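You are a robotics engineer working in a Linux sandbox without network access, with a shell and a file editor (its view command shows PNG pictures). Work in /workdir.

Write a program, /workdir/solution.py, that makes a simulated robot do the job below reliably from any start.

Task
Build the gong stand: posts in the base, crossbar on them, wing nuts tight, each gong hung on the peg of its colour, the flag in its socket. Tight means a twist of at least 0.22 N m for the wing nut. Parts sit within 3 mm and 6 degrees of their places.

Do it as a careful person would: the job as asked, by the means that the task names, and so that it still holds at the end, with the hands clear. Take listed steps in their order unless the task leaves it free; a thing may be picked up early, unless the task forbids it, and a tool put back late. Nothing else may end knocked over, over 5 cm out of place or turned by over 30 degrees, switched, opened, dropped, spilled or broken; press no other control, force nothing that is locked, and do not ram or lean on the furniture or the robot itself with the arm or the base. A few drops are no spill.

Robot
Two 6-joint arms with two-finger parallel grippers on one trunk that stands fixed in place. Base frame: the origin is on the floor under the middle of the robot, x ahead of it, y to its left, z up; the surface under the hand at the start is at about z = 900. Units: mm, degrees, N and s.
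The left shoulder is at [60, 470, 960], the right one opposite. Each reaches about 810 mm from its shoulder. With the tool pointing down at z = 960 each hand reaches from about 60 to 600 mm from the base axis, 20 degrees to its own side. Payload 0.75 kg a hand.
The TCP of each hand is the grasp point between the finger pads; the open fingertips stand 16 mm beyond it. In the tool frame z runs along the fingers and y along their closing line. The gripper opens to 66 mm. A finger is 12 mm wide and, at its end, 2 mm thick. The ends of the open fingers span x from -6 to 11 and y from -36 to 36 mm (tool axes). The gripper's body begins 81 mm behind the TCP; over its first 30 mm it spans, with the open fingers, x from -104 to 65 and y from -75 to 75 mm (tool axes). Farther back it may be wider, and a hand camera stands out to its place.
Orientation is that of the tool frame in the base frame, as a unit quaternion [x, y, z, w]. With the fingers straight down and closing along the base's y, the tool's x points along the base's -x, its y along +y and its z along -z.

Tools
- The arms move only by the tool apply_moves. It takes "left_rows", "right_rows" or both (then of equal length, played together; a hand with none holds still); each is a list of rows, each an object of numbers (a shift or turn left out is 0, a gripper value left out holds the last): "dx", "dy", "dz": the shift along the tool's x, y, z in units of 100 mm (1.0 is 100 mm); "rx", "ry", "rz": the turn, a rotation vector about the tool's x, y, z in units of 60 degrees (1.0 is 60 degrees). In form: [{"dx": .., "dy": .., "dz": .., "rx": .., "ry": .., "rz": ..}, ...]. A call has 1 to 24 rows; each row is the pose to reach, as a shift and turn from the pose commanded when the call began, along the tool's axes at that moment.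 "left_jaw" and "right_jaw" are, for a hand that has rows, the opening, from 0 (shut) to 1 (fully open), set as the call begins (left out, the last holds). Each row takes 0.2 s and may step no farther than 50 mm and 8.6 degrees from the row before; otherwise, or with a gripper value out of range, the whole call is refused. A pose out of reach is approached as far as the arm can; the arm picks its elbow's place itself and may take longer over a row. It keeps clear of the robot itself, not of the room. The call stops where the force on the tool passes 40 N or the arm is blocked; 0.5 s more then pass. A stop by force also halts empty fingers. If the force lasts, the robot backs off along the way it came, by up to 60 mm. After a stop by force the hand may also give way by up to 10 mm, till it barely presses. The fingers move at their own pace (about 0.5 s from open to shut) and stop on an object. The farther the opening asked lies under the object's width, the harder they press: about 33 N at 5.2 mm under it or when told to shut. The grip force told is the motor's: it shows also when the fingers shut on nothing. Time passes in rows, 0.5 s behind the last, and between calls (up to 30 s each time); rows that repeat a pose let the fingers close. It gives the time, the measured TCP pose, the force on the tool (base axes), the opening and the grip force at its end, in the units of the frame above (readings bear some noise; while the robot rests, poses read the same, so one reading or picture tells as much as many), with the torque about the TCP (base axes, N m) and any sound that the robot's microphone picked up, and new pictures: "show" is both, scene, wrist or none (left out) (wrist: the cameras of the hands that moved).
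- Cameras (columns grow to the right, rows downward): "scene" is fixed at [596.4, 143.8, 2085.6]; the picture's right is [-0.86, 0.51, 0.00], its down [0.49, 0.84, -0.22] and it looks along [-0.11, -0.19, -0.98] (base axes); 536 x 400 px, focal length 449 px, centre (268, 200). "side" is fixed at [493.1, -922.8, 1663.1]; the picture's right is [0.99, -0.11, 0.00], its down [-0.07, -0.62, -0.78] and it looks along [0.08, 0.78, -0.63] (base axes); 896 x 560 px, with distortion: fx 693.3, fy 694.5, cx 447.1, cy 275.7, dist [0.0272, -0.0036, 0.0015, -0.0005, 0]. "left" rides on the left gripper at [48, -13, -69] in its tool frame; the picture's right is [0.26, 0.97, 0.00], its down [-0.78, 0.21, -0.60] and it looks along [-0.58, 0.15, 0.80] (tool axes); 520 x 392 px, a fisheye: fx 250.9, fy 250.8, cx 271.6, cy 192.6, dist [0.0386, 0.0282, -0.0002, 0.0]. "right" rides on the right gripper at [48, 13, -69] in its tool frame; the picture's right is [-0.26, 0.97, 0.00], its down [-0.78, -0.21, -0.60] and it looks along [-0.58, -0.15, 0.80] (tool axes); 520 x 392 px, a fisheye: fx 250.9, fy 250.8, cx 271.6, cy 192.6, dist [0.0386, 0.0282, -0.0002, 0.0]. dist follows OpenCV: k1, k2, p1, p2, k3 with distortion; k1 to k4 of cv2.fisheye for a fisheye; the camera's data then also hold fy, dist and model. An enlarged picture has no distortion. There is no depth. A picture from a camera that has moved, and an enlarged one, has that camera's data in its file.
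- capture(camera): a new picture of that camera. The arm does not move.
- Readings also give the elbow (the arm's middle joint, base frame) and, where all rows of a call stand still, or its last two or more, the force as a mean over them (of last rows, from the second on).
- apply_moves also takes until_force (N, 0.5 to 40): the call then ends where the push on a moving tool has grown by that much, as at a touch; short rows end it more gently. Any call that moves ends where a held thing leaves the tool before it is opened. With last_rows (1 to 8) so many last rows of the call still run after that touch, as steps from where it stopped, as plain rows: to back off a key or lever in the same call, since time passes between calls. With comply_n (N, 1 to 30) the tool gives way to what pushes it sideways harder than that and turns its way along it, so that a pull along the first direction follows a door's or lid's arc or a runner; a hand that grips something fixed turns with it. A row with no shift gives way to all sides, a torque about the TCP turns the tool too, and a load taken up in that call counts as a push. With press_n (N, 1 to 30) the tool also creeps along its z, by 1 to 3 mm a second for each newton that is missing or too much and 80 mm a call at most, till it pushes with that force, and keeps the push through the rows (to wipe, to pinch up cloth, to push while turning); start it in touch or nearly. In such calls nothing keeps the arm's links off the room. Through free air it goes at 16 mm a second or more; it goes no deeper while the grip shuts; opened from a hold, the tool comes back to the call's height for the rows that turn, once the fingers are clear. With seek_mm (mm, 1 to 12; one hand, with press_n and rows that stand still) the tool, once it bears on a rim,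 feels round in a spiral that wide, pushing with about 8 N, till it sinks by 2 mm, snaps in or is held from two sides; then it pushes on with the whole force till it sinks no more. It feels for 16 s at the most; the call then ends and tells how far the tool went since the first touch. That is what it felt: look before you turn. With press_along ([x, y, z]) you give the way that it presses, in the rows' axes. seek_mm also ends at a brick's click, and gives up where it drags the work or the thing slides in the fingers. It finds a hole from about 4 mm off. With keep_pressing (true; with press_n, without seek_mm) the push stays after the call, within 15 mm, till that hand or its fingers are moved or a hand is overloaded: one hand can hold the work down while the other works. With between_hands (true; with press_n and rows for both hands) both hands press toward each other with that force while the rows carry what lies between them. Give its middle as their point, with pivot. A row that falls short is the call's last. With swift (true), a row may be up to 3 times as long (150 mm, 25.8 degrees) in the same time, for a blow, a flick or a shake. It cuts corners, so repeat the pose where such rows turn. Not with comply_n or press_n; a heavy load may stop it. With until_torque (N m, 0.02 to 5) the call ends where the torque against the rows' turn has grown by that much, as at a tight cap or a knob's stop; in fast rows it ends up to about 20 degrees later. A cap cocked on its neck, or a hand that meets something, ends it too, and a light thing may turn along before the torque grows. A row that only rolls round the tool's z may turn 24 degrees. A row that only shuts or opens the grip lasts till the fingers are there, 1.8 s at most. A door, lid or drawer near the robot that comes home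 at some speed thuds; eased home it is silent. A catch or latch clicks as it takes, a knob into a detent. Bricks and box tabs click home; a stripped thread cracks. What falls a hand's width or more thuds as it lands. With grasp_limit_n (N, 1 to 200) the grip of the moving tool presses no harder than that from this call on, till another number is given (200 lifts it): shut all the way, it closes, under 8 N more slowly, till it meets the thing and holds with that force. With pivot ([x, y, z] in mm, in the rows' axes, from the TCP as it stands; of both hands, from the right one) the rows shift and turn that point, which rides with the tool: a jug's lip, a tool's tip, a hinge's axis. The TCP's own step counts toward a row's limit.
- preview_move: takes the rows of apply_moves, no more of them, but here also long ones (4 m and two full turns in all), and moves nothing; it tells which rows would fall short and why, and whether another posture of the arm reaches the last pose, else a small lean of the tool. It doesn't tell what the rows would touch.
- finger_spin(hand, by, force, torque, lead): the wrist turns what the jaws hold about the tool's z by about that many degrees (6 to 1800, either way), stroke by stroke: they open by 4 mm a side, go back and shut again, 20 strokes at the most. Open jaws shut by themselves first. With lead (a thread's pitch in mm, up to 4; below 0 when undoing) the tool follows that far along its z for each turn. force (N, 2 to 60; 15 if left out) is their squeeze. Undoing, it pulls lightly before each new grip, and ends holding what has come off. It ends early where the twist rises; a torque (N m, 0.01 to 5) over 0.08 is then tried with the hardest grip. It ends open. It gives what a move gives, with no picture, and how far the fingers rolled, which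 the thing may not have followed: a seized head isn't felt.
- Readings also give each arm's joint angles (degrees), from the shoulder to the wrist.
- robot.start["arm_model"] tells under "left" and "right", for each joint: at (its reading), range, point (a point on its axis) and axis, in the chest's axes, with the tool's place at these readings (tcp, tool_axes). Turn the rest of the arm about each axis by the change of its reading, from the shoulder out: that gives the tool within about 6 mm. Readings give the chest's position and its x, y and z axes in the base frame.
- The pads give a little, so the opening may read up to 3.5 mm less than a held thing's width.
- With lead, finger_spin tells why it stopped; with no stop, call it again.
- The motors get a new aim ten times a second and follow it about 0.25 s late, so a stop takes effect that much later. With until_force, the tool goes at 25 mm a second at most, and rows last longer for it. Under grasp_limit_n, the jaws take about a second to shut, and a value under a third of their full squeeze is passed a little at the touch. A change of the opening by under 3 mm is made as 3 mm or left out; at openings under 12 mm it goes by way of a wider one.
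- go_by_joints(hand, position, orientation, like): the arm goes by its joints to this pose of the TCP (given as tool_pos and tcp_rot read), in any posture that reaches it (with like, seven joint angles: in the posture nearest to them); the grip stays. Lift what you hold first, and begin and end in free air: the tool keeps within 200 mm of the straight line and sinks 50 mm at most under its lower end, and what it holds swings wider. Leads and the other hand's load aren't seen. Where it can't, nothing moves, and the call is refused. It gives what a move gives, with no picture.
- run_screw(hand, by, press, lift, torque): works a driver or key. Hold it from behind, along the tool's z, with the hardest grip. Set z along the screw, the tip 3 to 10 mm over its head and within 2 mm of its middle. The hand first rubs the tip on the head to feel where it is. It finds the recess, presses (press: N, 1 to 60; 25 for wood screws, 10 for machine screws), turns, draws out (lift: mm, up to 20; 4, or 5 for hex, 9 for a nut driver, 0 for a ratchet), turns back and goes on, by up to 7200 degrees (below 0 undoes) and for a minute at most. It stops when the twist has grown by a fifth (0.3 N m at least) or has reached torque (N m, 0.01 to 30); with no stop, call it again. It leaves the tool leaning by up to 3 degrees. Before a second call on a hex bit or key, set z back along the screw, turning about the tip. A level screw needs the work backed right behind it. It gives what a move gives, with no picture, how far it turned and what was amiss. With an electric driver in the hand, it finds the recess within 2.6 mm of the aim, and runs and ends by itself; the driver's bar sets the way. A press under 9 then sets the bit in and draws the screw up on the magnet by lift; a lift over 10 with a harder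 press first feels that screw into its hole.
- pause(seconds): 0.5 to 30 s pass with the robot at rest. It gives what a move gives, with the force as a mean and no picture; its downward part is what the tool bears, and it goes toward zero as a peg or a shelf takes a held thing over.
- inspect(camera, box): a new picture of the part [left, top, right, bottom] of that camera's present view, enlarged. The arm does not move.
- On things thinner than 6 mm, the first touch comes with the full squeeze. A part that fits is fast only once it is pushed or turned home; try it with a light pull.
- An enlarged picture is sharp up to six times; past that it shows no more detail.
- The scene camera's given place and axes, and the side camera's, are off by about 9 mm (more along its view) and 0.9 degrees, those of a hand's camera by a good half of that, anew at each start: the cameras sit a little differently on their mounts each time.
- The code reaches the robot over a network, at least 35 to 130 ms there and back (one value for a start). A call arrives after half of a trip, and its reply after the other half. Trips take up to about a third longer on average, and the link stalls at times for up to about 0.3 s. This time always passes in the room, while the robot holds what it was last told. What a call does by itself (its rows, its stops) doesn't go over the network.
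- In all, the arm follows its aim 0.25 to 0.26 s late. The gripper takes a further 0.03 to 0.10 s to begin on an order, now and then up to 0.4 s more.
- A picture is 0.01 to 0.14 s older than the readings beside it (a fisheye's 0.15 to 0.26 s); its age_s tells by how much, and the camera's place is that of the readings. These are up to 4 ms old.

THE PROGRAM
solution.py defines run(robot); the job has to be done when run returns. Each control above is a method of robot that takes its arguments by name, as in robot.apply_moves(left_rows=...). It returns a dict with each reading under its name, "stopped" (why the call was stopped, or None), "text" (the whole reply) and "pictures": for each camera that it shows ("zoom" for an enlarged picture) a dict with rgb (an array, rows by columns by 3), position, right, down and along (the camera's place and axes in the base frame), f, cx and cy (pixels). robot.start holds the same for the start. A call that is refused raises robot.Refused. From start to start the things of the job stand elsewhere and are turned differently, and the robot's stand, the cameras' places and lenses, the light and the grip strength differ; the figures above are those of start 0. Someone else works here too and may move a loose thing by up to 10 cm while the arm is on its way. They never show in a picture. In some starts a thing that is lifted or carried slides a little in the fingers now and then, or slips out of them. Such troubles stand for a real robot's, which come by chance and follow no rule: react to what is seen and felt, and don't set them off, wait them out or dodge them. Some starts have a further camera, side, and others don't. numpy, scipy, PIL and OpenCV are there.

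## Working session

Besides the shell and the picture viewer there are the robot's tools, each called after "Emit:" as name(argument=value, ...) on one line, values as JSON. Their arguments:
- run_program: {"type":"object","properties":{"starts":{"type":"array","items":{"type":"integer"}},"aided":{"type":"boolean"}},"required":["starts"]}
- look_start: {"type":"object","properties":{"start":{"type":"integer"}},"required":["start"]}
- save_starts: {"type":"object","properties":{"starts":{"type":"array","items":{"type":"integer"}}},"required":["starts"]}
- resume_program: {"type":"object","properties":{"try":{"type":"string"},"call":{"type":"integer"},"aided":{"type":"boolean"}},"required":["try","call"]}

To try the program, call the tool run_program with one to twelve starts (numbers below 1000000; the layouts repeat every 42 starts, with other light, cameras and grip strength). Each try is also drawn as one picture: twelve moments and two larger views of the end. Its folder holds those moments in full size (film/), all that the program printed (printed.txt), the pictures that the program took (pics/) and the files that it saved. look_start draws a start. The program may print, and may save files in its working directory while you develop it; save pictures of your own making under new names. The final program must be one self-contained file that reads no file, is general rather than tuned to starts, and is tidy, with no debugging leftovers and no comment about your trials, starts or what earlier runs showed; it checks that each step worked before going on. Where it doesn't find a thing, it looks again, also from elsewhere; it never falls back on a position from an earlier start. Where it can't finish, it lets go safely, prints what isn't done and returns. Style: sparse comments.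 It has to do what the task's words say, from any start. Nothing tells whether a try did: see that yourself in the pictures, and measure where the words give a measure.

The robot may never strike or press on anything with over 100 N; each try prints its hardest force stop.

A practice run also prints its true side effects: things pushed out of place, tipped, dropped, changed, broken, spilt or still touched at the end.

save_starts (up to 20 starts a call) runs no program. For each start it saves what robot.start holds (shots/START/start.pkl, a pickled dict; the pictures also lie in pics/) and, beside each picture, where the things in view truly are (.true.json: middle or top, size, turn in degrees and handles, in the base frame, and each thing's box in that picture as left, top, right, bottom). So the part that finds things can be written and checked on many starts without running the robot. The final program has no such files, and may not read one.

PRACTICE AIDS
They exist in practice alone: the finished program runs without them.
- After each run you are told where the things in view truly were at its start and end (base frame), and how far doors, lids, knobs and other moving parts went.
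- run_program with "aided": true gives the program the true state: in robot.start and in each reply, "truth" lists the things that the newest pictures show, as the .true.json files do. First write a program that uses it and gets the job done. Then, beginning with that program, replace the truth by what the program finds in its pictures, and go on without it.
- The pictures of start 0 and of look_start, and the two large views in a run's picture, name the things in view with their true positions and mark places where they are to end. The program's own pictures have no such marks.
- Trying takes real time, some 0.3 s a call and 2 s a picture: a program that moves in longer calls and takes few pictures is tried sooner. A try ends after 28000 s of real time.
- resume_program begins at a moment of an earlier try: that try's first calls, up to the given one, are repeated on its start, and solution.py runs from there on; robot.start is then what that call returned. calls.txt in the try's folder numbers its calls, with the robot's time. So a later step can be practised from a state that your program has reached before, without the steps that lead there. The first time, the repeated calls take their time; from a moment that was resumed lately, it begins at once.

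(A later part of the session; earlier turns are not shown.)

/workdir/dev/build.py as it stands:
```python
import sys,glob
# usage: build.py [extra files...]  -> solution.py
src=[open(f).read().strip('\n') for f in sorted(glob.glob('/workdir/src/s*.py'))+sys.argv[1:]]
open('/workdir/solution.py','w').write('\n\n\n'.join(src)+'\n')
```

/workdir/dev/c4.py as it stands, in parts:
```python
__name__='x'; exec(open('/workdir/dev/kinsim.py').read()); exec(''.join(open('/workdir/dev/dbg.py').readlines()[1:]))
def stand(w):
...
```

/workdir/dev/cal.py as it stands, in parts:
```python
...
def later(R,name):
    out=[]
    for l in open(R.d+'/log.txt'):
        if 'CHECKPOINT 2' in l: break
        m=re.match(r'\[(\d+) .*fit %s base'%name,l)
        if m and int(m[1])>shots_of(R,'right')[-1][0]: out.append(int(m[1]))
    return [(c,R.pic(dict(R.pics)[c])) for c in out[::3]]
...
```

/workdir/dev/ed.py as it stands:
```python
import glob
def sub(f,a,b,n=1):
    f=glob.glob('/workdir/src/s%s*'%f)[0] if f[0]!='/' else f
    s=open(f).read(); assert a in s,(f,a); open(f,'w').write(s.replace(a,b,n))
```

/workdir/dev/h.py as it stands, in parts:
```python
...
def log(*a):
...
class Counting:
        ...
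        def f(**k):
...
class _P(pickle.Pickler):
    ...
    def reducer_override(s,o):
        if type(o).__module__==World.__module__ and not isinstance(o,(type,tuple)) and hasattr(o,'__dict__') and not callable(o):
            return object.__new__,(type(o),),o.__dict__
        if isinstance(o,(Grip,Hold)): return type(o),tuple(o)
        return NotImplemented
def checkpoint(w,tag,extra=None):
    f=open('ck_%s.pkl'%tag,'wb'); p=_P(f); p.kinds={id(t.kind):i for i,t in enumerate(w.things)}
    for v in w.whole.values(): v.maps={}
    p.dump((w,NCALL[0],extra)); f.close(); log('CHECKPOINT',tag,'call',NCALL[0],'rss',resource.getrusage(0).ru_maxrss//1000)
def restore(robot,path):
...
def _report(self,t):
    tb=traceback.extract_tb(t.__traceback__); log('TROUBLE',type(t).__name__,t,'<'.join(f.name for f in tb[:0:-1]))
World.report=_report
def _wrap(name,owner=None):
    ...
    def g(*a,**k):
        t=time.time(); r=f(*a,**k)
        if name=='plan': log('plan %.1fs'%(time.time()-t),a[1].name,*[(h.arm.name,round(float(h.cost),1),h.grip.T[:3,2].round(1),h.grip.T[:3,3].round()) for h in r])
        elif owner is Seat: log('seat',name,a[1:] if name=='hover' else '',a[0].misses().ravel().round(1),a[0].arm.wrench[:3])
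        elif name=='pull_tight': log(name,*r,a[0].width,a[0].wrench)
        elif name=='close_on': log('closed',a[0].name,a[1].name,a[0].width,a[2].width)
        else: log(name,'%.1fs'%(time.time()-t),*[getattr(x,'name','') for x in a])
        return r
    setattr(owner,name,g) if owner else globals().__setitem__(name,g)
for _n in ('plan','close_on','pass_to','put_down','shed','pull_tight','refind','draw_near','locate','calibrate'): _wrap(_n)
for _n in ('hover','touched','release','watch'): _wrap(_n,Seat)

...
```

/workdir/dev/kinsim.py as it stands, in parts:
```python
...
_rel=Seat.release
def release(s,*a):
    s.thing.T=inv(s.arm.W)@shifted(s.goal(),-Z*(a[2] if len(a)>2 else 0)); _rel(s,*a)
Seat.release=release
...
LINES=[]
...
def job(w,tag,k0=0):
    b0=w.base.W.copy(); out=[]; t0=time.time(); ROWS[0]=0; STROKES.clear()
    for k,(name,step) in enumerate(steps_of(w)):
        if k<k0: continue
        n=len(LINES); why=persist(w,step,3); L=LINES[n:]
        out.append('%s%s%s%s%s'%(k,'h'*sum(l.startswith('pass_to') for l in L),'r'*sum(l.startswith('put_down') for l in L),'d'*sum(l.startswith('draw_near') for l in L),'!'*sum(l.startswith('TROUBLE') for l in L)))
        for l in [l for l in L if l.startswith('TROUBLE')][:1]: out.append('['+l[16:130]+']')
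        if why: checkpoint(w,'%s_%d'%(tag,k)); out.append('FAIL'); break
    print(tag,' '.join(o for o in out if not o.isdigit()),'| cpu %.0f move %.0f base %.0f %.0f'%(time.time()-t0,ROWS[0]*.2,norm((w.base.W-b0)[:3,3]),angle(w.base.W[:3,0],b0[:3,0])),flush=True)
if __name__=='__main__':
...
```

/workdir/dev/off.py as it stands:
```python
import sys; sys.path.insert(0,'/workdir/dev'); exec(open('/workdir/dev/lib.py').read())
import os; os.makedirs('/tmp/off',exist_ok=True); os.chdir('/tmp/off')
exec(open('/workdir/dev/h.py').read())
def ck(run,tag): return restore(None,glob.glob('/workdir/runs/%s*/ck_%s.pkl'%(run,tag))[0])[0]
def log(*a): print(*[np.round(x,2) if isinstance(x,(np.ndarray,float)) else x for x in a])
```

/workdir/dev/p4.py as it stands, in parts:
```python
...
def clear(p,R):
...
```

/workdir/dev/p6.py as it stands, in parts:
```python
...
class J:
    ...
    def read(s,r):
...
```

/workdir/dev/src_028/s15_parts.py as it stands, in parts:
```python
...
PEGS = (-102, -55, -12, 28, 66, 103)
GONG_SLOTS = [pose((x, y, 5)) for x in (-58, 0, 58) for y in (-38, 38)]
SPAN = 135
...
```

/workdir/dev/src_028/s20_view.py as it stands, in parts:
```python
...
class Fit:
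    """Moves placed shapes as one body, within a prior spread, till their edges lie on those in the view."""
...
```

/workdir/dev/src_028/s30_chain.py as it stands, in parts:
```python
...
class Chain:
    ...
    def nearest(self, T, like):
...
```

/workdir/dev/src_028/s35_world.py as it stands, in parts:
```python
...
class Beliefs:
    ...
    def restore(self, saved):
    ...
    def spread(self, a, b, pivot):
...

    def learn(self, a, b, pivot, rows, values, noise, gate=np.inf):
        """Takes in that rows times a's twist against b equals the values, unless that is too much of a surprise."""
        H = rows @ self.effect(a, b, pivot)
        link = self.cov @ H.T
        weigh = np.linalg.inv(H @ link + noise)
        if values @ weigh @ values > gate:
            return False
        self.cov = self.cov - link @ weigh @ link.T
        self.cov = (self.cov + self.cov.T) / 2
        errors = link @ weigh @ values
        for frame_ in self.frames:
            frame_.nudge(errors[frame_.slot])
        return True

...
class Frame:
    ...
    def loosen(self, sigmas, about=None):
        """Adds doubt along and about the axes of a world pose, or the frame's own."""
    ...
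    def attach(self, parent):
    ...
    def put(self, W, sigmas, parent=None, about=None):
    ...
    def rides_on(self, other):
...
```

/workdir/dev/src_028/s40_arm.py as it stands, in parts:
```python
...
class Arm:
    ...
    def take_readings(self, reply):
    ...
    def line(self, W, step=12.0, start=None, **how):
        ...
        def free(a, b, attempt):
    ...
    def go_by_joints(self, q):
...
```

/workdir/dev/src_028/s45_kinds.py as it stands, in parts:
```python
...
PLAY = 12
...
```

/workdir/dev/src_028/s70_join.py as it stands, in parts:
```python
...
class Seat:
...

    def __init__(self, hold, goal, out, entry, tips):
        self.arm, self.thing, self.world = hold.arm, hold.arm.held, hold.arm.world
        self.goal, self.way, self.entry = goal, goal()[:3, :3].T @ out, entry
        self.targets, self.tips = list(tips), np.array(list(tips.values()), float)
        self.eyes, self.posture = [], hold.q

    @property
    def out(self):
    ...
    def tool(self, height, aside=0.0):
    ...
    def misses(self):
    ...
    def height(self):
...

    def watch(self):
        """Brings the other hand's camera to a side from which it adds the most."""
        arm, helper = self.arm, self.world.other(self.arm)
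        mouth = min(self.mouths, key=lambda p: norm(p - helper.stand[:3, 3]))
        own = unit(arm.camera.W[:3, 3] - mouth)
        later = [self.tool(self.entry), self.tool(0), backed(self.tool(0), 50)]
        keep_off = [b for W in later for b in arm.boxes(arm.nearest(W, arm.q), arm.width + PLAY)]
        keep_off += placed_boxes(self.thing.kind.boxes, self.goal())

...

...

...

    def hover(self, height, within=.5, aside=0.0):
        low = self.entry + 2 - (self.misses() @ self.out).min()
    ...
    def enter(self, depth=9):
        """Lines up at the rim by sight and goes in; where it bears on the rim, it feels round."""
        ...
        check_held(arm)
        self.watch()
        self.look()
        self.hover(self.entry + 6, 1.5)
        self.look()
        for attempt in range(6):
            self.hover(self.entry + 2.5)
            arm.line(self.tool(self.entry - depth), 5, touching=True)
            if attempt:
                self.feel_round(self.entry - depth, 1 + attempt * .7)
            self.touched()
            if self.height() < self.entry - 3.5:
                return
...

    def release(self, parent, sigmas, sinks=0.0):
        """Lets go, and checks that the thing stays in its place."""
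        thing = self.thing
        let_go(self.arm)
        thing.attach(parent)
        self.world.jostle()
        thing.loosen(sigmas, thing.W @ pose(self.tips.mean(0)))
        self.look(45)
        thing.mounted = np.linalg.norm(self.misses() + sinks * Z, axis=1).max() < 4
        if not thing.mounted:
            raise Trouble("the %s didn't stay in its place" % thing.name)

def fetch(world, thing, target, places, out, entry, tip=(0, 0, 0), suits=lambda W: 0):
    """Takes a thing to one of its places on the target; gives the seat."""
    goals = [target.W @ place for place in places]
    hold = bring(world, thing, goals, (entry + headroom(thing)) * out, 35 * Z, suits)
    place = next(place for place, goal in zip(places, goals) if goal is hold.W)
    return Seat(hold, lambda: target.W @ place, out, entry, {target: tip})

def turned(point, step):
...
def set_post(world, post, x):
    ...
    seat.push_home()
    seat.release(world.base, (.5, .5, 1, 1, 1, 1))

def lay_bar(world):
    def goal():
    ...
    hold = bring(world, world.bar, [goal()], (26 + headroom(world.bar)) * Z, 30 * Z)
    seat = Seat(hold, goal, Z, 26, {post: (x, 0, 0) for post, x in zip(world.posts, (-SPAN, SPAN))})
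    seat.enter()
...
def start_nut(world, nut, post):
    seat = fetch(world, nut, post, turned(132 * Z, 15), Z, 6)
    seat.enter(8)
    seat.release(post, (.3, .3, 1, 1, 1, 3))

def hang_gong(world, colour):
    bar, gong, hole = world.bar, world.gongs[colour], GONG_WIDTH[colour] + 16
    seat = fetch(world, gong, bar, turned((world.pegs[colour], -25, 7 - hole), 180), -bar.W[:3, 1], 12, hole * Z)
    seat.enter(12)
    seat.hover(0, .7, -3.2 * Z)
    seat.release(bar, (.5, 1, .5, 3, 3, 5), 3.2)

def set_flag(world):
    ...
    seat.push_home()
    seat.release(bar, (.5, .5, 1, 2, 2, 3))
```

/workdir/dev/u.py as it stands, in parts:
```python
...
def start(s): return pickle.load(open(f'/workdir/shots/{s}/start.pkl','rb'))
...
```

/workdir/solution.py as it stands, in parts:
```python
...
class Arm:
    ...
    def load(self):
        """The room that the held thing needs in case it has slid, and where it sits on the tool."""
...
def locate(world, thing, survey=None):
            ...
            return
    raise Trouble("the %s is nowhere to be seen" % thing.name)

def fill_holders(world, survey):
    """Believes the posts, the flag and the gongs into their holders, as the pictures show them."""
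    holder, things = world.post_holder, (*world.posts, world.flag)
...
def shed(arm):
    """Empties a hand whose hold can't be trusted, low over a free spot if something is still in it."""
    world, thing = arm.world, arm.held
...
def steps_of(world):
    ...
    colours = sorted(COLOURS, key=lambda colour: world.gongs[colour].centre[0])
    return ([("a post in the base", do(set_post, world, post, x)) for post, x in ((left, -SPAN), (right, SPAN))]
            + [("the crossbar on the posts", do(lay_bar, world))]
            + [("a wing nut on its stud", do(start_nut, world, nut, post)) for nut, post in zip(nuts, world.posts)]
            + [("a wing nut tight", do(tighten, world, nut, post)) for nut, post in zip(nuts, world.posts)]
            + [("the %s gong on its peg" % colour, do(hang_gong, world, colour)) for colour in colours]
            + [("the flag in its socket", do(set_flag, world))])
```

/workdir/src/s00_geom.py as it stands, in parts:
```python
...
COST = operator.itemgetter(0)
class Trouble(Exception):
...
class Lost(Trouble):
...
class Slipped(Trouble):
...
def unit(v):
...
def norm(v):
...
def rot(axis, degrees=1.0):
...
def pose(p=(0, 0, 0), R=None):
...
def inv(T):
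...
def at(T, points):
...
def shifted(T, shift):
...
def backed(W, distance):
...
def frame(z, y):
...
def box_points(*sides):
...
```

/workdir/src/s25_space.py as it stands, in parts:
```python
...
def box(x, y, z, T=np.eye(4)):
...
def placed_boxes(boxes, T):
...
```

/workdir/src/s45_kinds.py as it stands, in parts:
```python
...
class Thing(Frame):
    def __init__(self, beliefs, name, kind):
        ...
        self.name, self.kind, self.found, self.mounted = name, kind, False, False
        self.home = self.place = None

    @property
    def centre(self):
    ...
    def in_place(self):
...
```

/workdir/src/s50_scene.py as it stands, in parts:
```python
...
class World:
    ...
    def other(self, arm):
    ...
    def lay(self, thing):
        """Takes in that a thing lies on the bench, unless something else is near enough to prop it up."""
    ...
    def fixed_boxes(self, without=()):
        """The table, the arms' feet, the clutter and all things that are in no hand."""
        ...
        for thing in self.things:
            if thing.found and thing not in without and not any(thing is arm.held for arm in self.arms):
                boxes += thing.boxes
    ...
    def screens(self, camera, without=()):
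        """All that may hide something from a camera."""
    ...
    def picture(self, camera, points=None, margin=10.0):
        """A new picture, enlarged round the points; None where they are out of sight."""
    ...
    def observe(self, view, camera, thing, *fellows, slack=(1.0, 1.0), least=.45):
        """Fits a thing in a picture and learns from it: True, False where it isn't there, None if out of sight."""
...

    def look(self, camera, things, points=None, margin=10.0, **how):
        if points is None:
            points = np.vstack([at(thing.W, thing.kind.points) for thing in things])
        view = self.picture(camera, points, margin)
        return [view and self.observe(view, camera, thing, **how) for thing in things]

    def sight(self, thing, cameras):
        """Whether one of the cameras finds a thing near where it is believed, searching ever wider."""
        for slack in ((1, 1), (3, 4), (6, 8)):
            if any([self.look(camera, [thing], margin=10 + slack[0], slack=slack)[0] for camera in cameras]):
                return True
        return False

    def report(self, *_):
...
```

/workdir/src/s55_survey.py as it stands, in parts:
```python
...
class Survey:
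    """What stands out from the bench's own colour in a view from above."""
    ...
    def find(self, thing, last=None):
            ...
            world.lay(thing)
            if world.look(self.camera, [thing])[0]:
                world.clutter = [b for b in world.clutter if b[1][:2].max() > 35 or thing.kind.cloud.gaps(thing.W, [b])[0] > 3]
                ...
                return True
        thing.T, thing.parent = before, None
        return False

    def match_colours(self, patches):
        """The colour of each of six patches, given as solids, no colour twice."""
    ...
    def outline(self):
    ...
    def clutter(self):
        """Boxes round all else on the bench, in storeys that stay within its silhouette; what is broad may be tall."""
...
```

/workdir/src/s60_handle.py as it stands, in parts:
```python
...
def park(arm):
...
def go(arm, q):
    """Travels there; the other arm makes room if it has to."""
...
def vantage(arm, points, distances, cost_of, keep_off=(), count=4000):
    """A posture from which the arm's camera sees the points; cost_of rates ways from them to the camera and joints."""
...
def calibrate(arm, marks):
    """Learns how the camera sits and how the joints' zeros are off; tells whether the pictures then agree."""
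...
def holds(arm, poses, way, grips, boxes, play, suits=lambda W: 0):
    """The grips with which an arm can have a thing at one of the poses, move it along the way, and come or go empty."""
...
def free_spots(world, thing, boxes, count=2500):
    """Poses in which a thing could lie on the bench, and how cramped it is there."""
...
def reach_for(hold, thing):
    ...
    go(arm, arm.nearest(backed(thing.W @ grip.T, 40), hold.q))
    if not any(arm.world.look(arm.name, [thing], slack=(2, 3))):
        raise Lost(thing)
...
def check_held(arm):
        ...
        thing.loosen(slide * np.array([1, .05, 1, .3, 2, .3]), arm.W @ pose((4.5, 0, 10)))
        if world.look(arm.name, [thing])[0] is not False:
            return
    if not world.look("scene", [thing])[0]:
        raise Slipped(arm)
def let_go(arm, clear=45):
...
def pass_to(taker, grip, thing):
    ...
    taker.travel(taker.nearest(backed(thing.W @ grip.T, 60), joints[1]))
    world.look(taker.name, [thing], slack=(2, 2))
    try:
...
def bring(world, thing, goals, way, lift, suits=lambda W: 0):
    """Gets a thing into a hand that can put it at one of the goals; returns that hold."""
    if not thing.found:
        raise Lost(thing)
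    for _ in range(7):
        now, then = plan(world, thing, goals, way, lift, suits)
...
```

```bash
cd /workdir/dev; cat > /tmp/e1.py <<'EOF'
from ed import sub
sub('45','''        self.home = self.place = None
''','''        self.home = self.place = None
''')
sub('50','''            if thing.found and thing not in without and not any(thing is arm.held for arm in self.arms):''',
'''            if (thing.found or thing.mounted) and thing not in without and all(thing is not arm.held for arm in self.arms):''')
sub('50','''    def look(self, camera, things, points=None, margin=10.0, **how):
        if points is None:
            points = np.vstack([at(thing.W, thing.kind.points) for thing in things])
        view = self.picture(camera, points, margin)
        return [view and self.observe(view, camera, thing, **how) for thing in things]

    def sight(self, thing, cameras):
        """Whether one of the cameras finds a thing near where it is believed, searching ever wider."""
        for slack in ((1, 1), (3, 4), (6, 8)):
            if any([self.look(camera, [thing], margin=10 + slack[0], slack=slack)[0] for camera in cameras]):
                return True
        return False
''','''    def look(self, camera, things, points=None, margin=10.0, slacks=((1, 1), (3, 3))):
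        """Observes things in one new picture, searching wider for those that aren't found at once."""
        if points is None:
            points = np.vstack([at(thing.W, thing.kind.points) for thing in things])
        view = self.picture(camera, points, margin)
        verdicts = dict.fromkeys(things, view and False)
        for slack, thing in itertools.product(slacks, things):
            if verdicts[thing] is False:
                verdicts[thing] = self.observe(view, camera, thing, slack=slack)
        return list(verdicts.values())

    def sight(self, thing, cameras):
        """Whether one of the cameras finds a thing near where it is believed."""
        return any([self.look(camera, [thing], margin=16, slacks=((1, 1), (3, 4), (6, 8)))[0] for camera in cameras])
''')
sub('60','''arm.world.look(arm.name, [thing], slack=(2, 3))''','''arm.world.look(arm.name, [thing], slacks=[(2, 3)])''')
sub('60','''world.look(taker.name, [thing], slack=(2, 2))''','''world.look(taker.name, [thing], slacks=[(2, 2), (4, 4)])''')
sub('60','''        if world.look(arm.name, [thing])[0] is not False:
            return
    if not''','''        if world.look(arm.name, [thing], slacks=[(1, 1)])[0] is not False:
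            return
    if not''')
sub('60','''    if not thing.found:
        raise Lost(thing)
    for _ in range(7):''','''    for _ in range(7):''')
sub('35','''    def learn(self''','''    def doubt(self, a, b, pivot, ignore=0 * Z):
        """The largest spread of a point of a against b, and its way; one way may be left out."""
        across = np.eye(3) - np.outer(ignore, ignore)
        sizes, axes = np.linalg.eigh(across @ self.spread(a, b, pivot)[:3, :3] @ across)
        return float(np.sqrt(sizes[-1])), axes[:, -1]

    def learn(self''')

sub('70','''    def __init__(self, hold, goal, out, entry, tips):
        self.arm, self.thing, self.world = hold.arm, hold.arm.held, hold.arm.world
        self.goal, self.way, self.entry = goal, goal()[:3, :3].T @ out, entry
        self.targets, self.tips = list(tips), np.array(list(tips.values()), float)
        self.eyes, self.posture = [], hold.q
''','''    def __init__(self, hold, goal, out, entry, tips, parent, sinks=0.0):
        self.arm, self.thing, self.world = hold.arm, hold.arm.held, hold.arm.world
        self.goal, self.way, self.entry = goal, goal()[:3, :3].T @ out, entry
        self.targets, self.tips = list(tips), np.array(list(tips.values()), float)
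        self.eyes, self.posture, self.tried = [], hold.q, []
        self.thing.place = Place(parent, inv(parent.W) @ shifted(goal(), -sinks * Z), self.tips, 4 + sinks / 2)
''')
a=open('/workdir/src/s70_join.py').read()
i,j=a.index('    def watch(self):'),a.index('    def hover(self')
a=a[:i]+'''    def doubts(self):
        return [self.world.beliefs.doubt(self.thing, target, mouth, self.out)
                for target, mouth in zip(self.targets, self.mouths)]

    def watch(self):
        """Brings the other hand's camera to a side from which it adds the most."""
        arm, helper = self.arm, self.world.other(self.arm)
        mouth = min(self.mouths, key=lambda p: norm(p - helper.stand[:3, 3]))
        blind = max(self.doubts(), key=COST)[1] if self.tried else unit(arm.camera.W[:3, 3] - mouth)
        later = [self.tool(self.entry), self.tool(0), backed(self.tool(0), 50)]
        keep_off = [b for W in later for b in arm.boxes(arm.nearest(W, arm.q), arm.width + PLAY)]
        keep_off += placed_boxes(self.thing.kind.boxes, self.goal())

        def cost_of(ways, _):
            stale = sum(np.maximum(ways @ way - .9, 0) for way in self.tried)
            return 8 * (ways @ blind) ** 2 + 12 * (ways @ self.out - .3) ** 2 + 40 * stale

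        self.eyes = [arm.name] + ["scene"] * (len(self.tips) > 1)
        try:
            go(helper, vantage(helper, mouth + box_points(*3 * [(-12, 0, 12)]), (150, 340), cost_of, keep_off))
            self.eyes.append(helper.name)
            self.tried.append(unit(helper.camera.W[:3, 3] - mouth))
        except NoWay:
            park(helper)
            self.eyes = [arm.name, "scene"]

    def look(self, size=24):
        world = self.world
        for target, mouth, tip in zip(self.targets, self.mouths, self.tips):
            points = np.r_[mouth + box_points(*3 * [(-size, size)]), [at(self.thing.W, tip)]]
            things = [world.bar] * (world.bar.mounted and target in world.posts) + [target, self.thing]
            seen = [world.look(eye, things, points, 3)[-2:] for eye in self.eyes]
            for thing, verdicts in zip((target, self.thing), zip(*seen)):
                if False in verdicts and True not in verdicts and not world.sight(thing, self.eyes):
                    raise Slipped(self.arm) if thing is self.arm.held else Lost(thing)

'''+a[j:]
open('/workdir/src/s70_join.py','w').write(a)
sub('70','''        self.watch()
        self.look()
        self.hover(self.entry + 6, 1.5)
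        self.look()
        for attempt in range(6):
            self.hover(self.entry + 2.5)
''','''        self.watch()
        self.look()
        self.hover(self.entry + 6, 1.5)
        self.look()
        for attempt in range(6):
            if attempt == 3 or attempt < 2 and max(self.doubts(), key=COST)[0] > 1.1:
                self.hover(self.entry + 6, 1.5)
                self.watch()
                self.look()
            self.hover(self.entry + 2.5)
''')
sub('70','''    def release(self, parent, sigmas, sinks=0.0):
        """Lets go, and checks that the thing stays in its place."""
        thing = self.thing
        let_go(self.arm)
        thing.attach(parent)
''','''    def probe(self):
        """Makes sure by feel that the seat bears the thing."""
        self.arm.line(self.tool(-7), 5, touching=True)
        if self.height() < -3.5:
            self.arm.line(self.tool(self.entry + 20), 6, touching=True)
            self.world.base.loosen((5, 5, 0, 0, 0, 1))
            self.arm.tool.loosen((3, 3, 3, .5, .5, .5))
            raise Lost(self.targets[0])
        self.arm.line(self.tool(self.height()), touching=True)

    def release(self, sigmas):
        """Lets go, and checks that the thing stays in its place."""
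        thing = self.thing
        let_go(self.arm)
        thing.attach(thing.place.parent)
''')
sub('70','''        thing.mounted = np.linalg.norm(self.misses() + sinks * Z, axis=1).max() < 4
''','''        thing.mounted = thing.in_place()
''')
sub('70','''def fetch(world, thing, target, places, out, entry, tip=(0, 0, 0), suits=lambda W: 0):''','''def fetch(world, thing, target, places, out, entry, tip=(0, 0, 0), sinks=0.0, suits=lambda W: 0):''')
sub('70','''entry, {target: tip})''','''entry, {target: tip}, target, sinks)''')
sub('70','''seat.release(world.base, (.5''','''seat.release((.5''',2)
sub('70','''zip(world.posts, (-SPAN, SPAN))})''','''zip(world.posts, (-SPAN, SPAN))}, world.base)''')
sub('70','''    seat = fetch(world, nut, post, turned(132 * Z, 15), Z, 6)
    seat.enter(8)
    seat.release(post, (.3''','''    seat = fetch(world, nut, post, turned(132 * Z, 15), Z, 6, sinks=3)
    seat.enter(8)
    seat.probe()
    seat.release((.3''')
sub('70','''-bar.W[:3, 1], 12, hole * Z)''','''-bar.W[:3, 1], 12, hole * Z, 3.2)''')
sub('70','''seat.release(bar, (.5, 1, .5, 3, 3, 5), 3.2)''','''seat.release((.5, 1, .5, 3, 3, 5))''')
sub('70','''seat.release(bar, (.5, .5, 1, 2''','''seat.release((.5, .5, 1, 2''')
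EOF
PYTHONPATH=. python3 /tmp/e1.py
cat > /workdir/src/s80_job.py <<'EOF'
# ---------------------------------------------------------------- finding things again

def clear_view(world):
    for arm in world.arms:
        if not arm.held:
            park(arm)


def aim_camera(world, points, distances, cost_of):
    """Turns the camera of the nearest empty hand that can do so on the points; gives its name, or None."""
    for arm in sorted(world.arms, key=lambda arm: norm(points[0] - arm.stand[:3, 3])):
        try:
            if not arm.held:
                go(arm, vantage(arm, points, distances, cost_of))
                return arm.name
        except NoWay:
            continue
    return None


def second_look(world, thing):
    """Whether a hand's camera finds a thing, looking across the way in which its place is least sure."""
    blind = world.beliefs.doubt(thing, world.base, thing.centre)[1]
    flat = thing.W[:3, 1] * (thing in world.gongs.values())
    camera = aim_camera(world, at(thing.W, thing.kind.points[::7]), (170, 300), lambda ways, _: (
        4 * (ways @ blind) ** 2 + 5 * (ways[:, 2] - .5) ** 2 + 9 * np.maximum(norm(flat) / 2 - np.abs(ways @ flat), 0)))
    return world.sight(thing, [camera or "scene"])


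def surveys(world, last):
    """Views of the bench from above, then by the hands' cameras, beginning where a thing was last."""
    yield Survey(world)
    spots = box_points((340, 500), (-380, -130, 130, 380), [world.table])
    if last is not None:
        spots = np.r_[[np.r_[last[:2], world.table]], spots[np.linalg.norm(spots - last, axis=1).argsort()]]
    for spot in spots:
        camera = aim_camera(world, spot + box_points((-40, 0, 40), (-40, 0, 40), [5]), (260, 400),
                            lambda ways, _: -10 * ways[:, 2])
        if camera:
            yield Survey(world, camera)


def locate(world, thing, last=None):
    for survey in surveys(world, last):
        if survey.find(thing, last):
            thing.mounted = False
            if not thing.kind.grips or second_look(world, thing) and (world.lay(thing) or second_look(world, thing)):
                return
            thing.found = False
    raise Trouble("the %s is nowhere to be seen" % thing.name)


def refind(world, thing):
    """Looks for a thing that has gone astray: in its seat and in its holder if it was near them, then on the bench."""
    clear_view(world)
    last, before = thing.centre, thing.W
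    haunts = [haunt[:2] for haunt in (thing.place, thing.home)
              if haunt and norm((at(haunt[0].W @ haunt[1], thing.kind.centre) - last)[:2]) < 50]
    pinned = world.bar.mounted if thing in world.posts else thing is world.bar and any(nut.mounted for nut in world.nuts)
    for parent, T in haunts:
        carrier = world.base if parent.rides_on(world.base) else parent
        if not world.sight(carrier, ["scene"]):
            locate(world, carrier, carrier.centre)
        if thing.parent is not parent or pinned:
            thing.put(parent.W @ T, (1, 1, 2, 3, 3, 8), parent)
        elif thing.kind.rolls:
            thing.loosen((0, 0, 1, 0, 0, 30))
        thing.found = True
        if second_look(world, thing) or pinned:
            thing.mounted = pinned or bool(thing.place) and thing.in_place()
            return
        thing.found = False
        thing.put(before, 6 * [1])
    locate(world, thing, last)


def shed(arm):
    """Empties a hand whose hold can't be trusted, low over a free spot if something is still in it."""
    world, thing = arm.world, arm.held
    if arm.width > 2:
        arm.grip = arm.grip._replace(width=arm.width)
        boxes, inside = world.fixed_boxes(), inv(arm.W) @ thing.W
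        spots, cramped = free_spots(world, thing, boxes)
        for spot in spots[np.argsort(cramped + np.linalg.norm(spots[:, :3, 3] - arm.W[:3, 3], axis=1) / 30)[:60]]:
            W = pose(spot[:3, 3], frame(unit(spot[:3, 3] - arm.stand[:3, 3]) - 2 * Z, arm.W[:3, 1]))
            W[2, 3] += world.table + 6 - min(at(W @ inside, thing.kind.points)[:, 2].min(), W[2, 3] - 25)
            found = holds(arm, [W @ inside], 30 * Z, [arm.grip._replace(T=inv(inside))], boxes, PLAY)
            if found:
                go(arm, arm.nearest(shifted(W, 30 * Z), found[0].q))
                arm.line(W, 6)
                break
    thing.found = False
    let_go(arm, 30)


# ---------------------------------------------------------------- the job

Step = collections.namedtuple("Step", "name thing do tightens", defaults=(False,))
TRIES = 9


def fill_holders(world, survey):
    """Believes the posts, the flag and the gongs into their holders, as the pictures show them."""
    holder, things = world.post_holder, (*world.posts, world.flag)
    layouts = [[pose(R=rot(Z, a)) @ pose((x, 0, 5)) for x in (-50, 0, 50)] for a in (0, 180)]
    view = world.picture("scene", at(holder.W, box_points((-90, 90), (-20, 20), (0, 140))))
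    fits = [Fit(view, [(thing.kind.shape, holder.W @ T) for thing, T in zip(things, layout)],
                np.diag([2, 2, 2, .5, .5, .5]), holder.centre, world.screens("scene")) for layout in layouts]
    for thing, T in zip(things, layouts[int(fits[1].quality > fits[0].quality)]):
        thing.put(holder.W @ T, (.5, .5, .3, 1.5, 1.5, 3), holder)
        thing.found, thing.home = True, (holder, T)
    holder = world.gong_holder
    plates = [at(holder.W @ T, box_points((-9, 9), (-2, 2), (15, 55))) for T in GONG_SLOTS]
    for gong, T in zip(map(world.gongs.get, survey.match_colours(plates)), GONG_SLOTS):
        gong.put(holder.W @ T, (.5, .3, .2, 1, .3, .7), holder)
        gong.found, gong.home = True, (holder, T)


def get_ready(world):
    def find(thing):
        if not survey.find(thing):
            locate(world, thing)

    world.clutter = [box((200, 1200), (-900, 900), (world.table, world.table + 160))]
    for arm in world.arms:
        arm.go_by_joints(arm.q - (0, 3, 0, 0, 0, 0))
    clear_view(world)
    survey = Survey(world)
    world.rim = survey.outline()
    for thing in (world.base, world.gong_holder, world.post_holder):
        find(thing)
    fill_holders(world, survey)
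    find(world.bar)
    collars = [at(world.bar.W, box_points((x - 4, x + 4), (-18, -11), (10, 13))) for x in PEGS]
    world.pegs = dict(zip(survey.match_colours(collars), PEGS))
    world.clutter = survey.clutter()
    for arm, holder in zip(world.arms, sorted((world.gong_holder, world.post_holder), key=lambda h: -h.centre[1])):
        front, saved = world.base.centre - 40 * X, world.beliefs.saved()
        middle = (front + holder.centre) / 2
        for _ in range(3):
            world.beliefs.restore(saved)
            for each in world.arms:
                each.take_readings(each.reply)
            if calibrate(arm, [front, middle, front, middle, middle, holder.centre]):
                break
        park(arm)
    for nut in world.nuts:
        find(nut)
    world.rim, world.clutter = survey.outline(), survey.clutter()


def stages_of(world):
    """The steps of the job; within a stage their order is free."""
    do = functools.partial
    pairs = list(zip(sorted(world.nuts, key=lambda nut: -nut.centre[1]), world.posts))
    return [[Step("a post in the base", post, do(set_post, world, post, x)) for post, x in zip(world.posts, (-SPAN, SPAN))],
            [Step("the crossbar on the posts", world.bar, do(lay_bar, world))],
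            [Step("a wing nut on its stud", nut, do(start_nut, world, nut, post)) for nut, post in pairs],
            [Step("a wing nut tight", nut, do(tighten, world, nut, post), True) for nut, post in pairs],
            [Step("the %s on its peg" % gong.name, gong, do(hang_gong, world, colour))
             for colour, gong in sorted(world.gongs.items(), key=lambda item: item[1].centre[0])],
            [Step("the flag in its socket", world.flag, do(set_flag, world))]]


def undone(world, steps):
    return [step for step in steps
            if not (step.thing.found and step.thing.mounted) or step.tightens and step.thing not in world.tight]


def attempt(world, step, trouble):
    """Puts right what went wrong last, then does the step."""
    for arm in world.arms:
        if arm.held and (arm.held is not step.thing or isinstance(trouble, Slipped) and trouble.arm is arm):
            shed(arm)
    if isinstance(trouble, Lost):
        refind(world, trouble.thing)
    if not step.thing.found:
        refind(world, step.thing)
    if undone(world, [step]) and step.thing.mounted == step.tightens:
        step.do()


def look_over(world):
    """Checks that what was hung and stuck on the stand is still there."""
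    for half in (-1, 1):
        things = [thing for thing in (*world.gongs.values(), world.flag)
                  if (half * at(inv(world.bar.W), thing.W[:3, 3])[0] > -half * 5)]
        points = np.vstack([at(thing.W, thing.kind.points[::15]) for thing in things])
        front = unit(.4 * Z - world.bar.W[:3, 1])
        camera = aim_camera(world, points, (200, 330), lambda ways, _: -10 * ways @ front)
        for thing in things:
            thing.loosen((1, 1, 1, 2, 2, 3), thing.W @ pose(thing.place.tips[0]))
        for thing, seen in zip(things, world.look(camera or "scene", [world.bar] + things)[1:]):
            thing.found = bool(seen) and thing.in_place()


def build(world, stages):
    failures, trouble, checks = collections.Counter(), None, 0
    while True:
        steps = next(filter(None, (undone(world, stage) for stage in stages)), None)
        if steps:
            step = min(steps, key=lambda step: failures[step] // 3)
            if failures[step] >= TRIES:
                raise trouble
            try:
                trouble = attempt(world, step, trouble)
            except Trouble as why:
                world.report(why)
                failures[step], trouble = failures[step] + 1, why
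        elif checks < 2:
            look_over(world)
            checks += 1 if any(undone(world, stage) for stage in stages) else 2
        else:
            return


def withdraw(world):
    for arm, _ in itertools.product(world.arms, range(2)):
        try:
            if arm.held:
                shed(arm)
            park(arm)
        except Trouble as trouble:
            print("The %s hand can't withdraw yet: %s." % (arm.name, trouble))


def run(robot):
    world, stages = World(robot), None
    try:
        get_ready(world)
        stages = stages_of(world)
        build(world, stages)
    except Trouble as trouble:
        print("Gave up: %s." % trouble)
    withdraw(world)
    left = [step.name for stage in stages or stages_of(world) for step in undone(world, stage)]
    print("Not done: %s." % ", ".join(left) if left else "The gong stand is built.")
EOF
```

```text
(no output)
```

```bash
cd /workdir/dev; cat > /tmp/e2.py <<'EOF'
from ed import sub
sub('70','''tips, parent, sinks=0.0):
        self.arm''','''tips, parent, sinks=0.0, within=4.0):
        self.arm''')
sub('70','''self.tips, 4 + sinks / 2)''','''self.tips, within)''')
sub('70','''tip=(0, 0, 0), sinks=0.0, suits=lambda W: 0):''','''tip=(0, 0, 0), suits=lambda W: 0, **how):''')
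sub('70','''* out, 35 * Z, suits)''','''* out, 35 * (out if thing.parent is target else Z), suits)''')
sub('70','''target, sinks)''','''target, **how)''')
sub('70','''sinks=3)''','''sinks=3, within=5.5)''')
sub('70','''hole * Z, 3.2)''','''hole * Z, sinks=3.2)''')
sub('55','''            if world.look(self.camera, [thing])[0]:''','''            if world.look(self.camera, [thing], slacks=[(1, 1)])[0]:''')
sub('55','''        thing.T, thing.parent = before, None
        return False''','''        thing.T, thing.parent = before, None
        return False''')
a=open('/workdir/src/s80_job.py').read()
i,j=a.index('def locate('),a.index('def shed(')
a=a[:i]+'''def locate(world, thing, last=None):
    """Finds a thing on the bench; one that can be gripped is then looked at from close by."""
    before, fixture = thing.W, thing.found and not thing.kind.grips
    for survey in surveys(world, last):
        if survey.find(thing, last) and (not thing.kind.grips or second_look(world, thing)
                                         and (world.lay(thing) or second_look(world, thing))):
            thing.mounted = False
            return
        thing.put(before, (5, 5, .5, .5, .5, 3))
        thing.found = fixture
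    raise Trouble("the %s is nowhere to be seen" % thing.name)


def is_at(world, thing, parent, T):
    """Whether a thing is in its seat or its holder, which may have been moved."""
    carrier, before = world.base if parent.rides_on(world.base) else parent, thing.W
    stood_there = thing.parent is parent
    if not stood_there:
        thing.put(parent.W @ T, (1, 1, 2, 3, 3, 8), parent)
    if thing.kind.rolls:
        thing.loosen((0, 0, 0, 0, 0, 30))
    thing.found = True
    if world.sight(carrier, ["scene"]) and second_look(world, thing):
        return True
    if stood_there:
        locate(world, carrier, carrier.centre)
        if second_look(world, thing):
            return True
        before = thing.W
    thing.put(before, 6 * [1])
    thing.found = False
    return False


def refind(world, thing):
    """Looks for a thing that has gone astray: in its seat and its holder if it was near them, then on the bench."""
    clear_view(world)
    pinned = world.bar.mounted if thing in world.posts else thing is world.bar and any(nut.mounted for nut in world.nuts)
    for parent, T in (haunt[:2] for haunt in (thing.place, thing.home) if haunt):
        if norm((at(parent.W @ T, thing.kind.centre) - thing.centre)[:2]) < 50 and is_at(world, thing, parent, T):
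            thing.mounted = pinned or bool(thing.place) and thing.in_place()
            return
    if pinned:
        thing.put(thing.place.parent.W @ thing.place.T, (1, 1, .5, 1, 1, 1), thing.place.parent)
        thing.found = True
    else:
        locate(world, thing, thing.centre)


'''+a[j:]
open('/workdir/src/s80_job.py','w').write(a)
sub('80','''            except Trouble as why:
                world.report''','''            except (Trouble, ValueError, IndexError) as why:
                world.report''')
sub('80','''    except Trouble as trouble:
        print("Gave''','''    except (Trouble, ValueError, IndexError) as trouble:
        print("Gave''')
h='/workdir/dev/h.py'
sub(h,'(Grip,Hold)','(Grip,Hold,Place,Step)')
sub(h,"""'<'.join(f.name for f in tb[:0:-1]))""","""'<'.join(f.name for f in tb[:0:-1] if f.name!='g'), '' if isinstance(t,Trouble) else 'BUG '+''.join(traceback.format_tb(t.__traceback__)[-3:]))""")
sub(h,"""a[0].misses().ravel().round(1),a[0].arm.wrench[:3])""","""a[0].misses().ravel().round(1),a[0].arm.wrench[:3],'doubt %.1f'%max(a[0].doubts(),key=COST)[0])""")
sub(h,"""else: log(name,'%.1fs'%(time.time()-t),*[getattr(x,'name','') for x in a])""","""else: log(name,'%.1fs'%(time.time()-t),*[getattr(x,'name','') for x in a],r,*[x.centre.round() for x in a if isinstance(x,Thing)])""")
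sub(h,"""'draw_near','locate','calibrate')""","""'draw_near','locate','calibrate','second_look','is_at','look_over')""")
sub(h,"""('hover','touched','release','watch')""","""('hover','touched','release','watch','probe')""")
sub(h,"""def order_of(w,x):
    return x""","""_attempt=attempt; STAGES=[]; NATT=[0]; CKTAG=['']
def attempt(w,step,trouble):
    k=[s for st in STAGES for s in st].index(step) if STAGES else -1
    if trouble is None and w.robot: checkpoint(w,CKTAG[0]+str(k),ORDER)
    log('STEP',k,step.name); return _attempt(w,step,trouble)
_stages=stages_of; ORDER=[]
def stages_of(w):
    st=_stages(w)
    if not ORDER: ORDER[:]=[w.things.index(s.thing) for s in st[2]]
    elif ORDER!=[w.things.index(s.thing) for s in st[2]]:
        n=[w.things[i] for i in ORDER]; P=functools.partial
        st[2]=[s._replace(thing=a,do=P(start_nut,w,a,p)) for s,a,p in zip(st[2],n,w.posts)]; st[3]=[s._replace(thing=a,do=P(tighten,w,a,p)) for s,a,p in zip(st[3],n,w.posts)]
    STAGES[:]=st
    log(*[(th.name,th.centre[:2].round().tolist()) for th in w.things],w.pegs); return st
DROPS={}; DR=np.random.default_rng(); _send3=Arm.send; DROPAT=[None]
def _send4(self,aims,jaw=None,**how):
    key=self.held and self.held.name.split()[-1]
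    if key and DROPS.get(key,0)>0 and jaw is None and not self.world.other(self).held and len(aims)>4 and DR.random()<.3:
        DROPS[key]-=1; n=DR.integers(1,len(aims)); _send3(self,aims[:n],**how); log('FORCED DROP',self.held.name,self.held.centre.round())
        held,self.held=self.held,None; _send3(self,[self.aim]*3,self.width+5); _send3(self,[self.aim]*3,0); self.held=held; aims=[self.aim]
    return _send3(self,aims,jaw,**how)
Arm.send=_send4
_find=Survey.find
def _find2(s,thing,last=None):
    t=time.time(); r=_find(s,thing,last); log('find',s.camera,thing.name,r,thing.centre.round(),thing.W[2,:3].round(1),'%.0fs'%(time.time()-t)); return r
Survey.find=_find2
def summary(): print('troubles',[l.split('TROUBLE ')[1][:60] for l in LOGF if 'TROUBLE' in l],'sim',SIMT[0])""")
EOF
PYTHONPATH=. python3 /tmp/e2.py
cat > m1.py <<'EOF'
_run=run
@guarded
def run(robot):
    _run(robot); summary()
EOF
cat > m2.py <<'EOF'
_run=run
@guarded
def run(robot):
    DROPS.update(post=1,crossbar=1,nut=1,gong=2,flag=1)
    _run(robot); summary()
EOF
cat > r1.py <<'EOF'
RESUME=%r
@guarded
def run(robot):
    path,k1,drops=RESUME
    w,x=restore(robot,path); ORDER[:]=x; DROPS.update(drops); CKTAG[0]='r'
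    st=stages_of(w); keep=[s for g in st for s in g][:k1]
    if k1<14: globals()['look_over']=lambda w:None
    try: build(w,[[s for s in g if s in keep] for g in st])
    except Trouble as t: print('gave up',t)
    checkpoint(w,'end',ORDER); withdraw(w); summary()
EOF
cat > res.py <<'EOF'
import sys,glob,os
# usage: res.py run tag k1 [drops dict]
run,tag,k1=sys.argv[1:4]
p=glob.glob('/workdir/runs/%s*/ck_%s.pkl'%(run,tag))[0]
open('/tmp/r1.py','w').write(open('/workdir/dev/r1.py').read().replace('%r',repr((p,int(k1),eval(sys.argv[4]) if len(sys.argv)>4 else {})),1))
os.system('cd /workdir/dev; python3 build.py h.py /tmp/r1.py')
print(os.path.basename(os.path.dirname(p)),[l for l in open(os.path.dirname(p)+'/log.txt') if 'CHECKPOINT '+tag+' ' in l])
EOF
python3 - <<'EOF'
import sys; sys.path.insert(0,'.')
from ed import sub
k='/workdir/dev/kinsim.py'
sub(k,"s.thing.T=inv(s.arm.W)@shifted(s.goal(),-Z*(a[2] if len(a)>2 else 0)); _rel(s,*a)","s.thing.T=inv(s.arm.W)@shifted(s.goal(),-Z*3.2*('gong' in s.thing.name)); _rel(s,*a)\nSeat.probe=lambda s:None\nSeat.doubts=lambda s:[(0,X)]")
a=open(k).read(); i,j=a.index('    for k,(name,step) in enumerate(steps_of'),a.index("    print(tag,")
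a=a[:i]+'''    global TRIES; TRIES=3; ORDER.clear(); LINES.clear(); failed=False
    try: build(w,stages_of(w))
    except Exception as e: failed=True; checkpoint(w,'%s_fail'%tag); LINES.append('TROUBLE '+repr(e))
    for l in LINES:
        if l.startswith('STEP'): out.append(l.split()[1])
        for key,c in (('pass_to','h'),('put_down','r'),('draw_near','d')):
            if l.startswith(key): out[-1]+=c
        if l.startswith('TROUBLE'): out[-1]+='['+l[16:230 if 'BUG' in l else 70]+']'
    if failed: out.append('FAIL')
'''+a[j:]
open(k,'w').write(a)
EOF
cat lib.py; export OMP_NUM_THREADS=1 OPENBLAS_NUM_THREADS=1; (timeout 550 python3 kinsim.py 0 2 > /tmp/k0.txt 2>&1 &  timeout 550 python3 kinsim.py 1 7 > /tmp/k1.txt 2>&1; wait); cat /tmp/k0.txt /tmp/k1.txt
```

```text
import glob as _g, os as _os
for _f in sorted(_g.glob('/workdir/src/s*.py')):
    exec(compile(open(_f).read(),_f,'exec'))
from u import start, truth, loadpic, show, grid, pickle, json, glob
def draw(view,placed,others=(),k=2,col=(0,255,0),im=None,crop=None):
    im=cv2.resize(view.rgb,None,fx=k,fy=k,interpolation=cv2.INTER_CUBIC) if im is None else im
    o=Outline(view,placed,others,np.zeros(3))
    for p,n,s in zip(o.uv,o.normal,o.sign):
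        c=(p+.5)*k-.5; t=n[::-1]*(1,-1)*1.5
        cv2.line(im,tuple(int(x*16) for x in c-t),tuple(int(x*16) for x in c+t),col,1,cv2.LINE_AA,4)
        if s and crop=='sign': cv2.line(im,tuple(int(x*16) for x in c),tuple(int(x*16) for x in c+n*s*4),(255,0,0),1,cv2.LINE_AA,4)
    return im
def rays(v,uv):
    d=(np.asarray(uv,float)-v.centre)/v.focal
    if v.dist is None: p=np.concatenate([d,np.ones_like(d[...,:1])],-1)
    else:
        b=np.linalg.norm(d,axis=-1,keepdims=True); t=b.copy()
        for _ in range(12): t=b/(1+sum(k*t**(2*i+2) for i,k in enumerate(v.dist)))
        p=np.concatenate([d/b*np.sin(t),np.cos(t)],-1)
    return unit(p)@v.T[:3,:3].T
def tool_of(d,h): return pose(d[h+'_tool_pos'],Rotation.from_quat(d[h+'_tcp_rot']).as_matrix())
Traceback (most recent call last):
  File "/workdir/dev/kinsim.py", line 71, in <module>
    job(ck(s,'0') if '_' in s else world_of(int(s)),s)
    ~~~^^^^^^^^^^^^^^^^^^^^^^^^^^^^^^^^^^^^^^^^^^^^^^^
  File "/workdir/dev/kinsim.py", line 59, in job
    global TRIES; TRIES=3; ORDER.clear(); LINES.clear(); failed=False
                           ^^^^^
NameError: name 'ORDER' is not defined
Traceback (most recent call last):
  File "/workdir/dev/kinsim.py", line 71, in <module>
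    job(ck(s,'0') if '_' in s else world_of(int(s)),s)
    ~~~^^^^^^^^^^^^^^^^^^^^^^^^^^^^^^^^^^^^^^^^^^^^^^^
  File "/workdir/dev/kinsim.py", line 59, in job
    global TRIES; TRIES=3; ORDER.clear(); LINES.clear(); failed=False
                           ^^^^^
NameError: name 'ORDER' is not definedTraceback (most recent call last):
  File "/tmp/e2.py", line 81, in <module>
    sub(h,"""def order_of(w,x):
    ~~~^^^^^^^^^^^^^^^^^^^^^^^^
        return x""","""_attempt=attempt; STAGES=[]; NATT=[0]; CKTAG=['']
        ^^^^^^^^^^^^^^^^^^^^^^^^^^^^^^^^^^^^^^^^^^^^^^^^^^^^^^^^^^^^^^^^
    ...<24 lines>...
    Survey.find=_find2
    ^^^^^^^^^^^^^^^^^^
    def summary(): print('troubles',[l.split('TROUBLE ')[1][:60] for l in LOGF if 'TROUBLE' in l],'sim',SIMT[0])""")
    ^^^^^^^^^^^^^^^^^^^^^^^^^^^^^^^^^^^^^^^^^^^^^^^^^^^^^^^^^^^^^^^^^^^^^^^^^^^^^^^^^^^^^^^^^^^^^^^^^^^^^^^^^^^^^^^^
  File "/workdir/dev/ed.py", line 4, in sub
    s=open(f).read(); assert a in s,(f,a); open(f,'w').write(s.replace(a,b,n))
                             ^^^^^^
AssertionError: ('/workdir/dev/h.py', 'def order_of(w,x):\n    return x')
```

```bash
cd /workdir/dev; python3 - <<'EOF'
s=open('/tmp/e2.py').read()
t=s[s.index('_attempt=attempt;'):s.rindex('""")')]
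open('h.py','a').write('\n'+t+'\n')
EOF
export OMP_NUM_THREADS=1 OPENBLAS_NUM_THREADS=1; (timeout 550 python3 kinsim.py 0 2 > /tmp/k0.txt 2>&1 &  timeout 550 python3 kinsim.py 1 7 > /tmp/k1.txt 2>&1; wait); cat /tmp/k0.txt /tmp/k1.txt
```

```text
0 5d 7h 11h | cpu 60 move 702 base 24 10
2 0h 2h 3r 5d 6d 7h 11h | cpu 52 move 779 base 52 2
1 7h 11h | cpu 58 move 644 base 0 0
7 0h 2h 3[no grip brings the wing nut to its place plan<bring<fe] 3[no grip brings the wing nut to its place plan<bring<fe] 3[no grip brings the wing nut to its place plan<bring<fe] 4[r('exceptions must derive from BaseException')] FAIL | cpu 30 move 230 base 0 0
```

```bash
cd /workdir/dev; cat > /tmp/e3.py <<'EOF'
from ed import sub
sub('80','''    failures, trouble, checks = collections.Counter(), None, 0''','''    failures, trouble, checks = collections.defaultdict(list), None, 0''')
sub('80','''failures[step] // 3)
            if failures[step] >= TRIES:
                raise trouble''','''len(failures[step]) // 3)
            if len(failures[step]) >= TRIES:
                raise failures[step][-1]''')
sub('80','''                failures[step], trouble = failures[step] + 1, why''','''                trouble = why
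                failures[step].append(why)''')
EOF
PYTHONPATH=. python3 /tmp/e3.py
cat > m2.py <<'EOF'
_run=run
PLANS={}
@guarded
def run(robot):
    import os,re
    key=np.round(robot.start['left_tool_pos'],1).tolist()
    for s,p in PLANS.items():
        if np.round(pickle.load(open('/workdir/shots/%d/start.pkl'%s,'rb'))['left_tool_pos'],1).tolist()==key: DROPS.update(p); print('drops',s,p)
    _run(robot); summary()
EOF
sed 's/^PLANS={}/PLANS={15:dict(gong=3,flag=1),16:dict(nut=2,gong=1),17:dict(post=1,gong=2),18:dict(crossbar=1,flag=1,gong=1)}/' m2.py > /tmp/m2.py; python3 build.py h.py /tmp/m2.py; python3 -c "import ast;ast.parse(open('/workdir/solution.py').read())"; ls /workdir/shots | wc -l
```

```text
30
```

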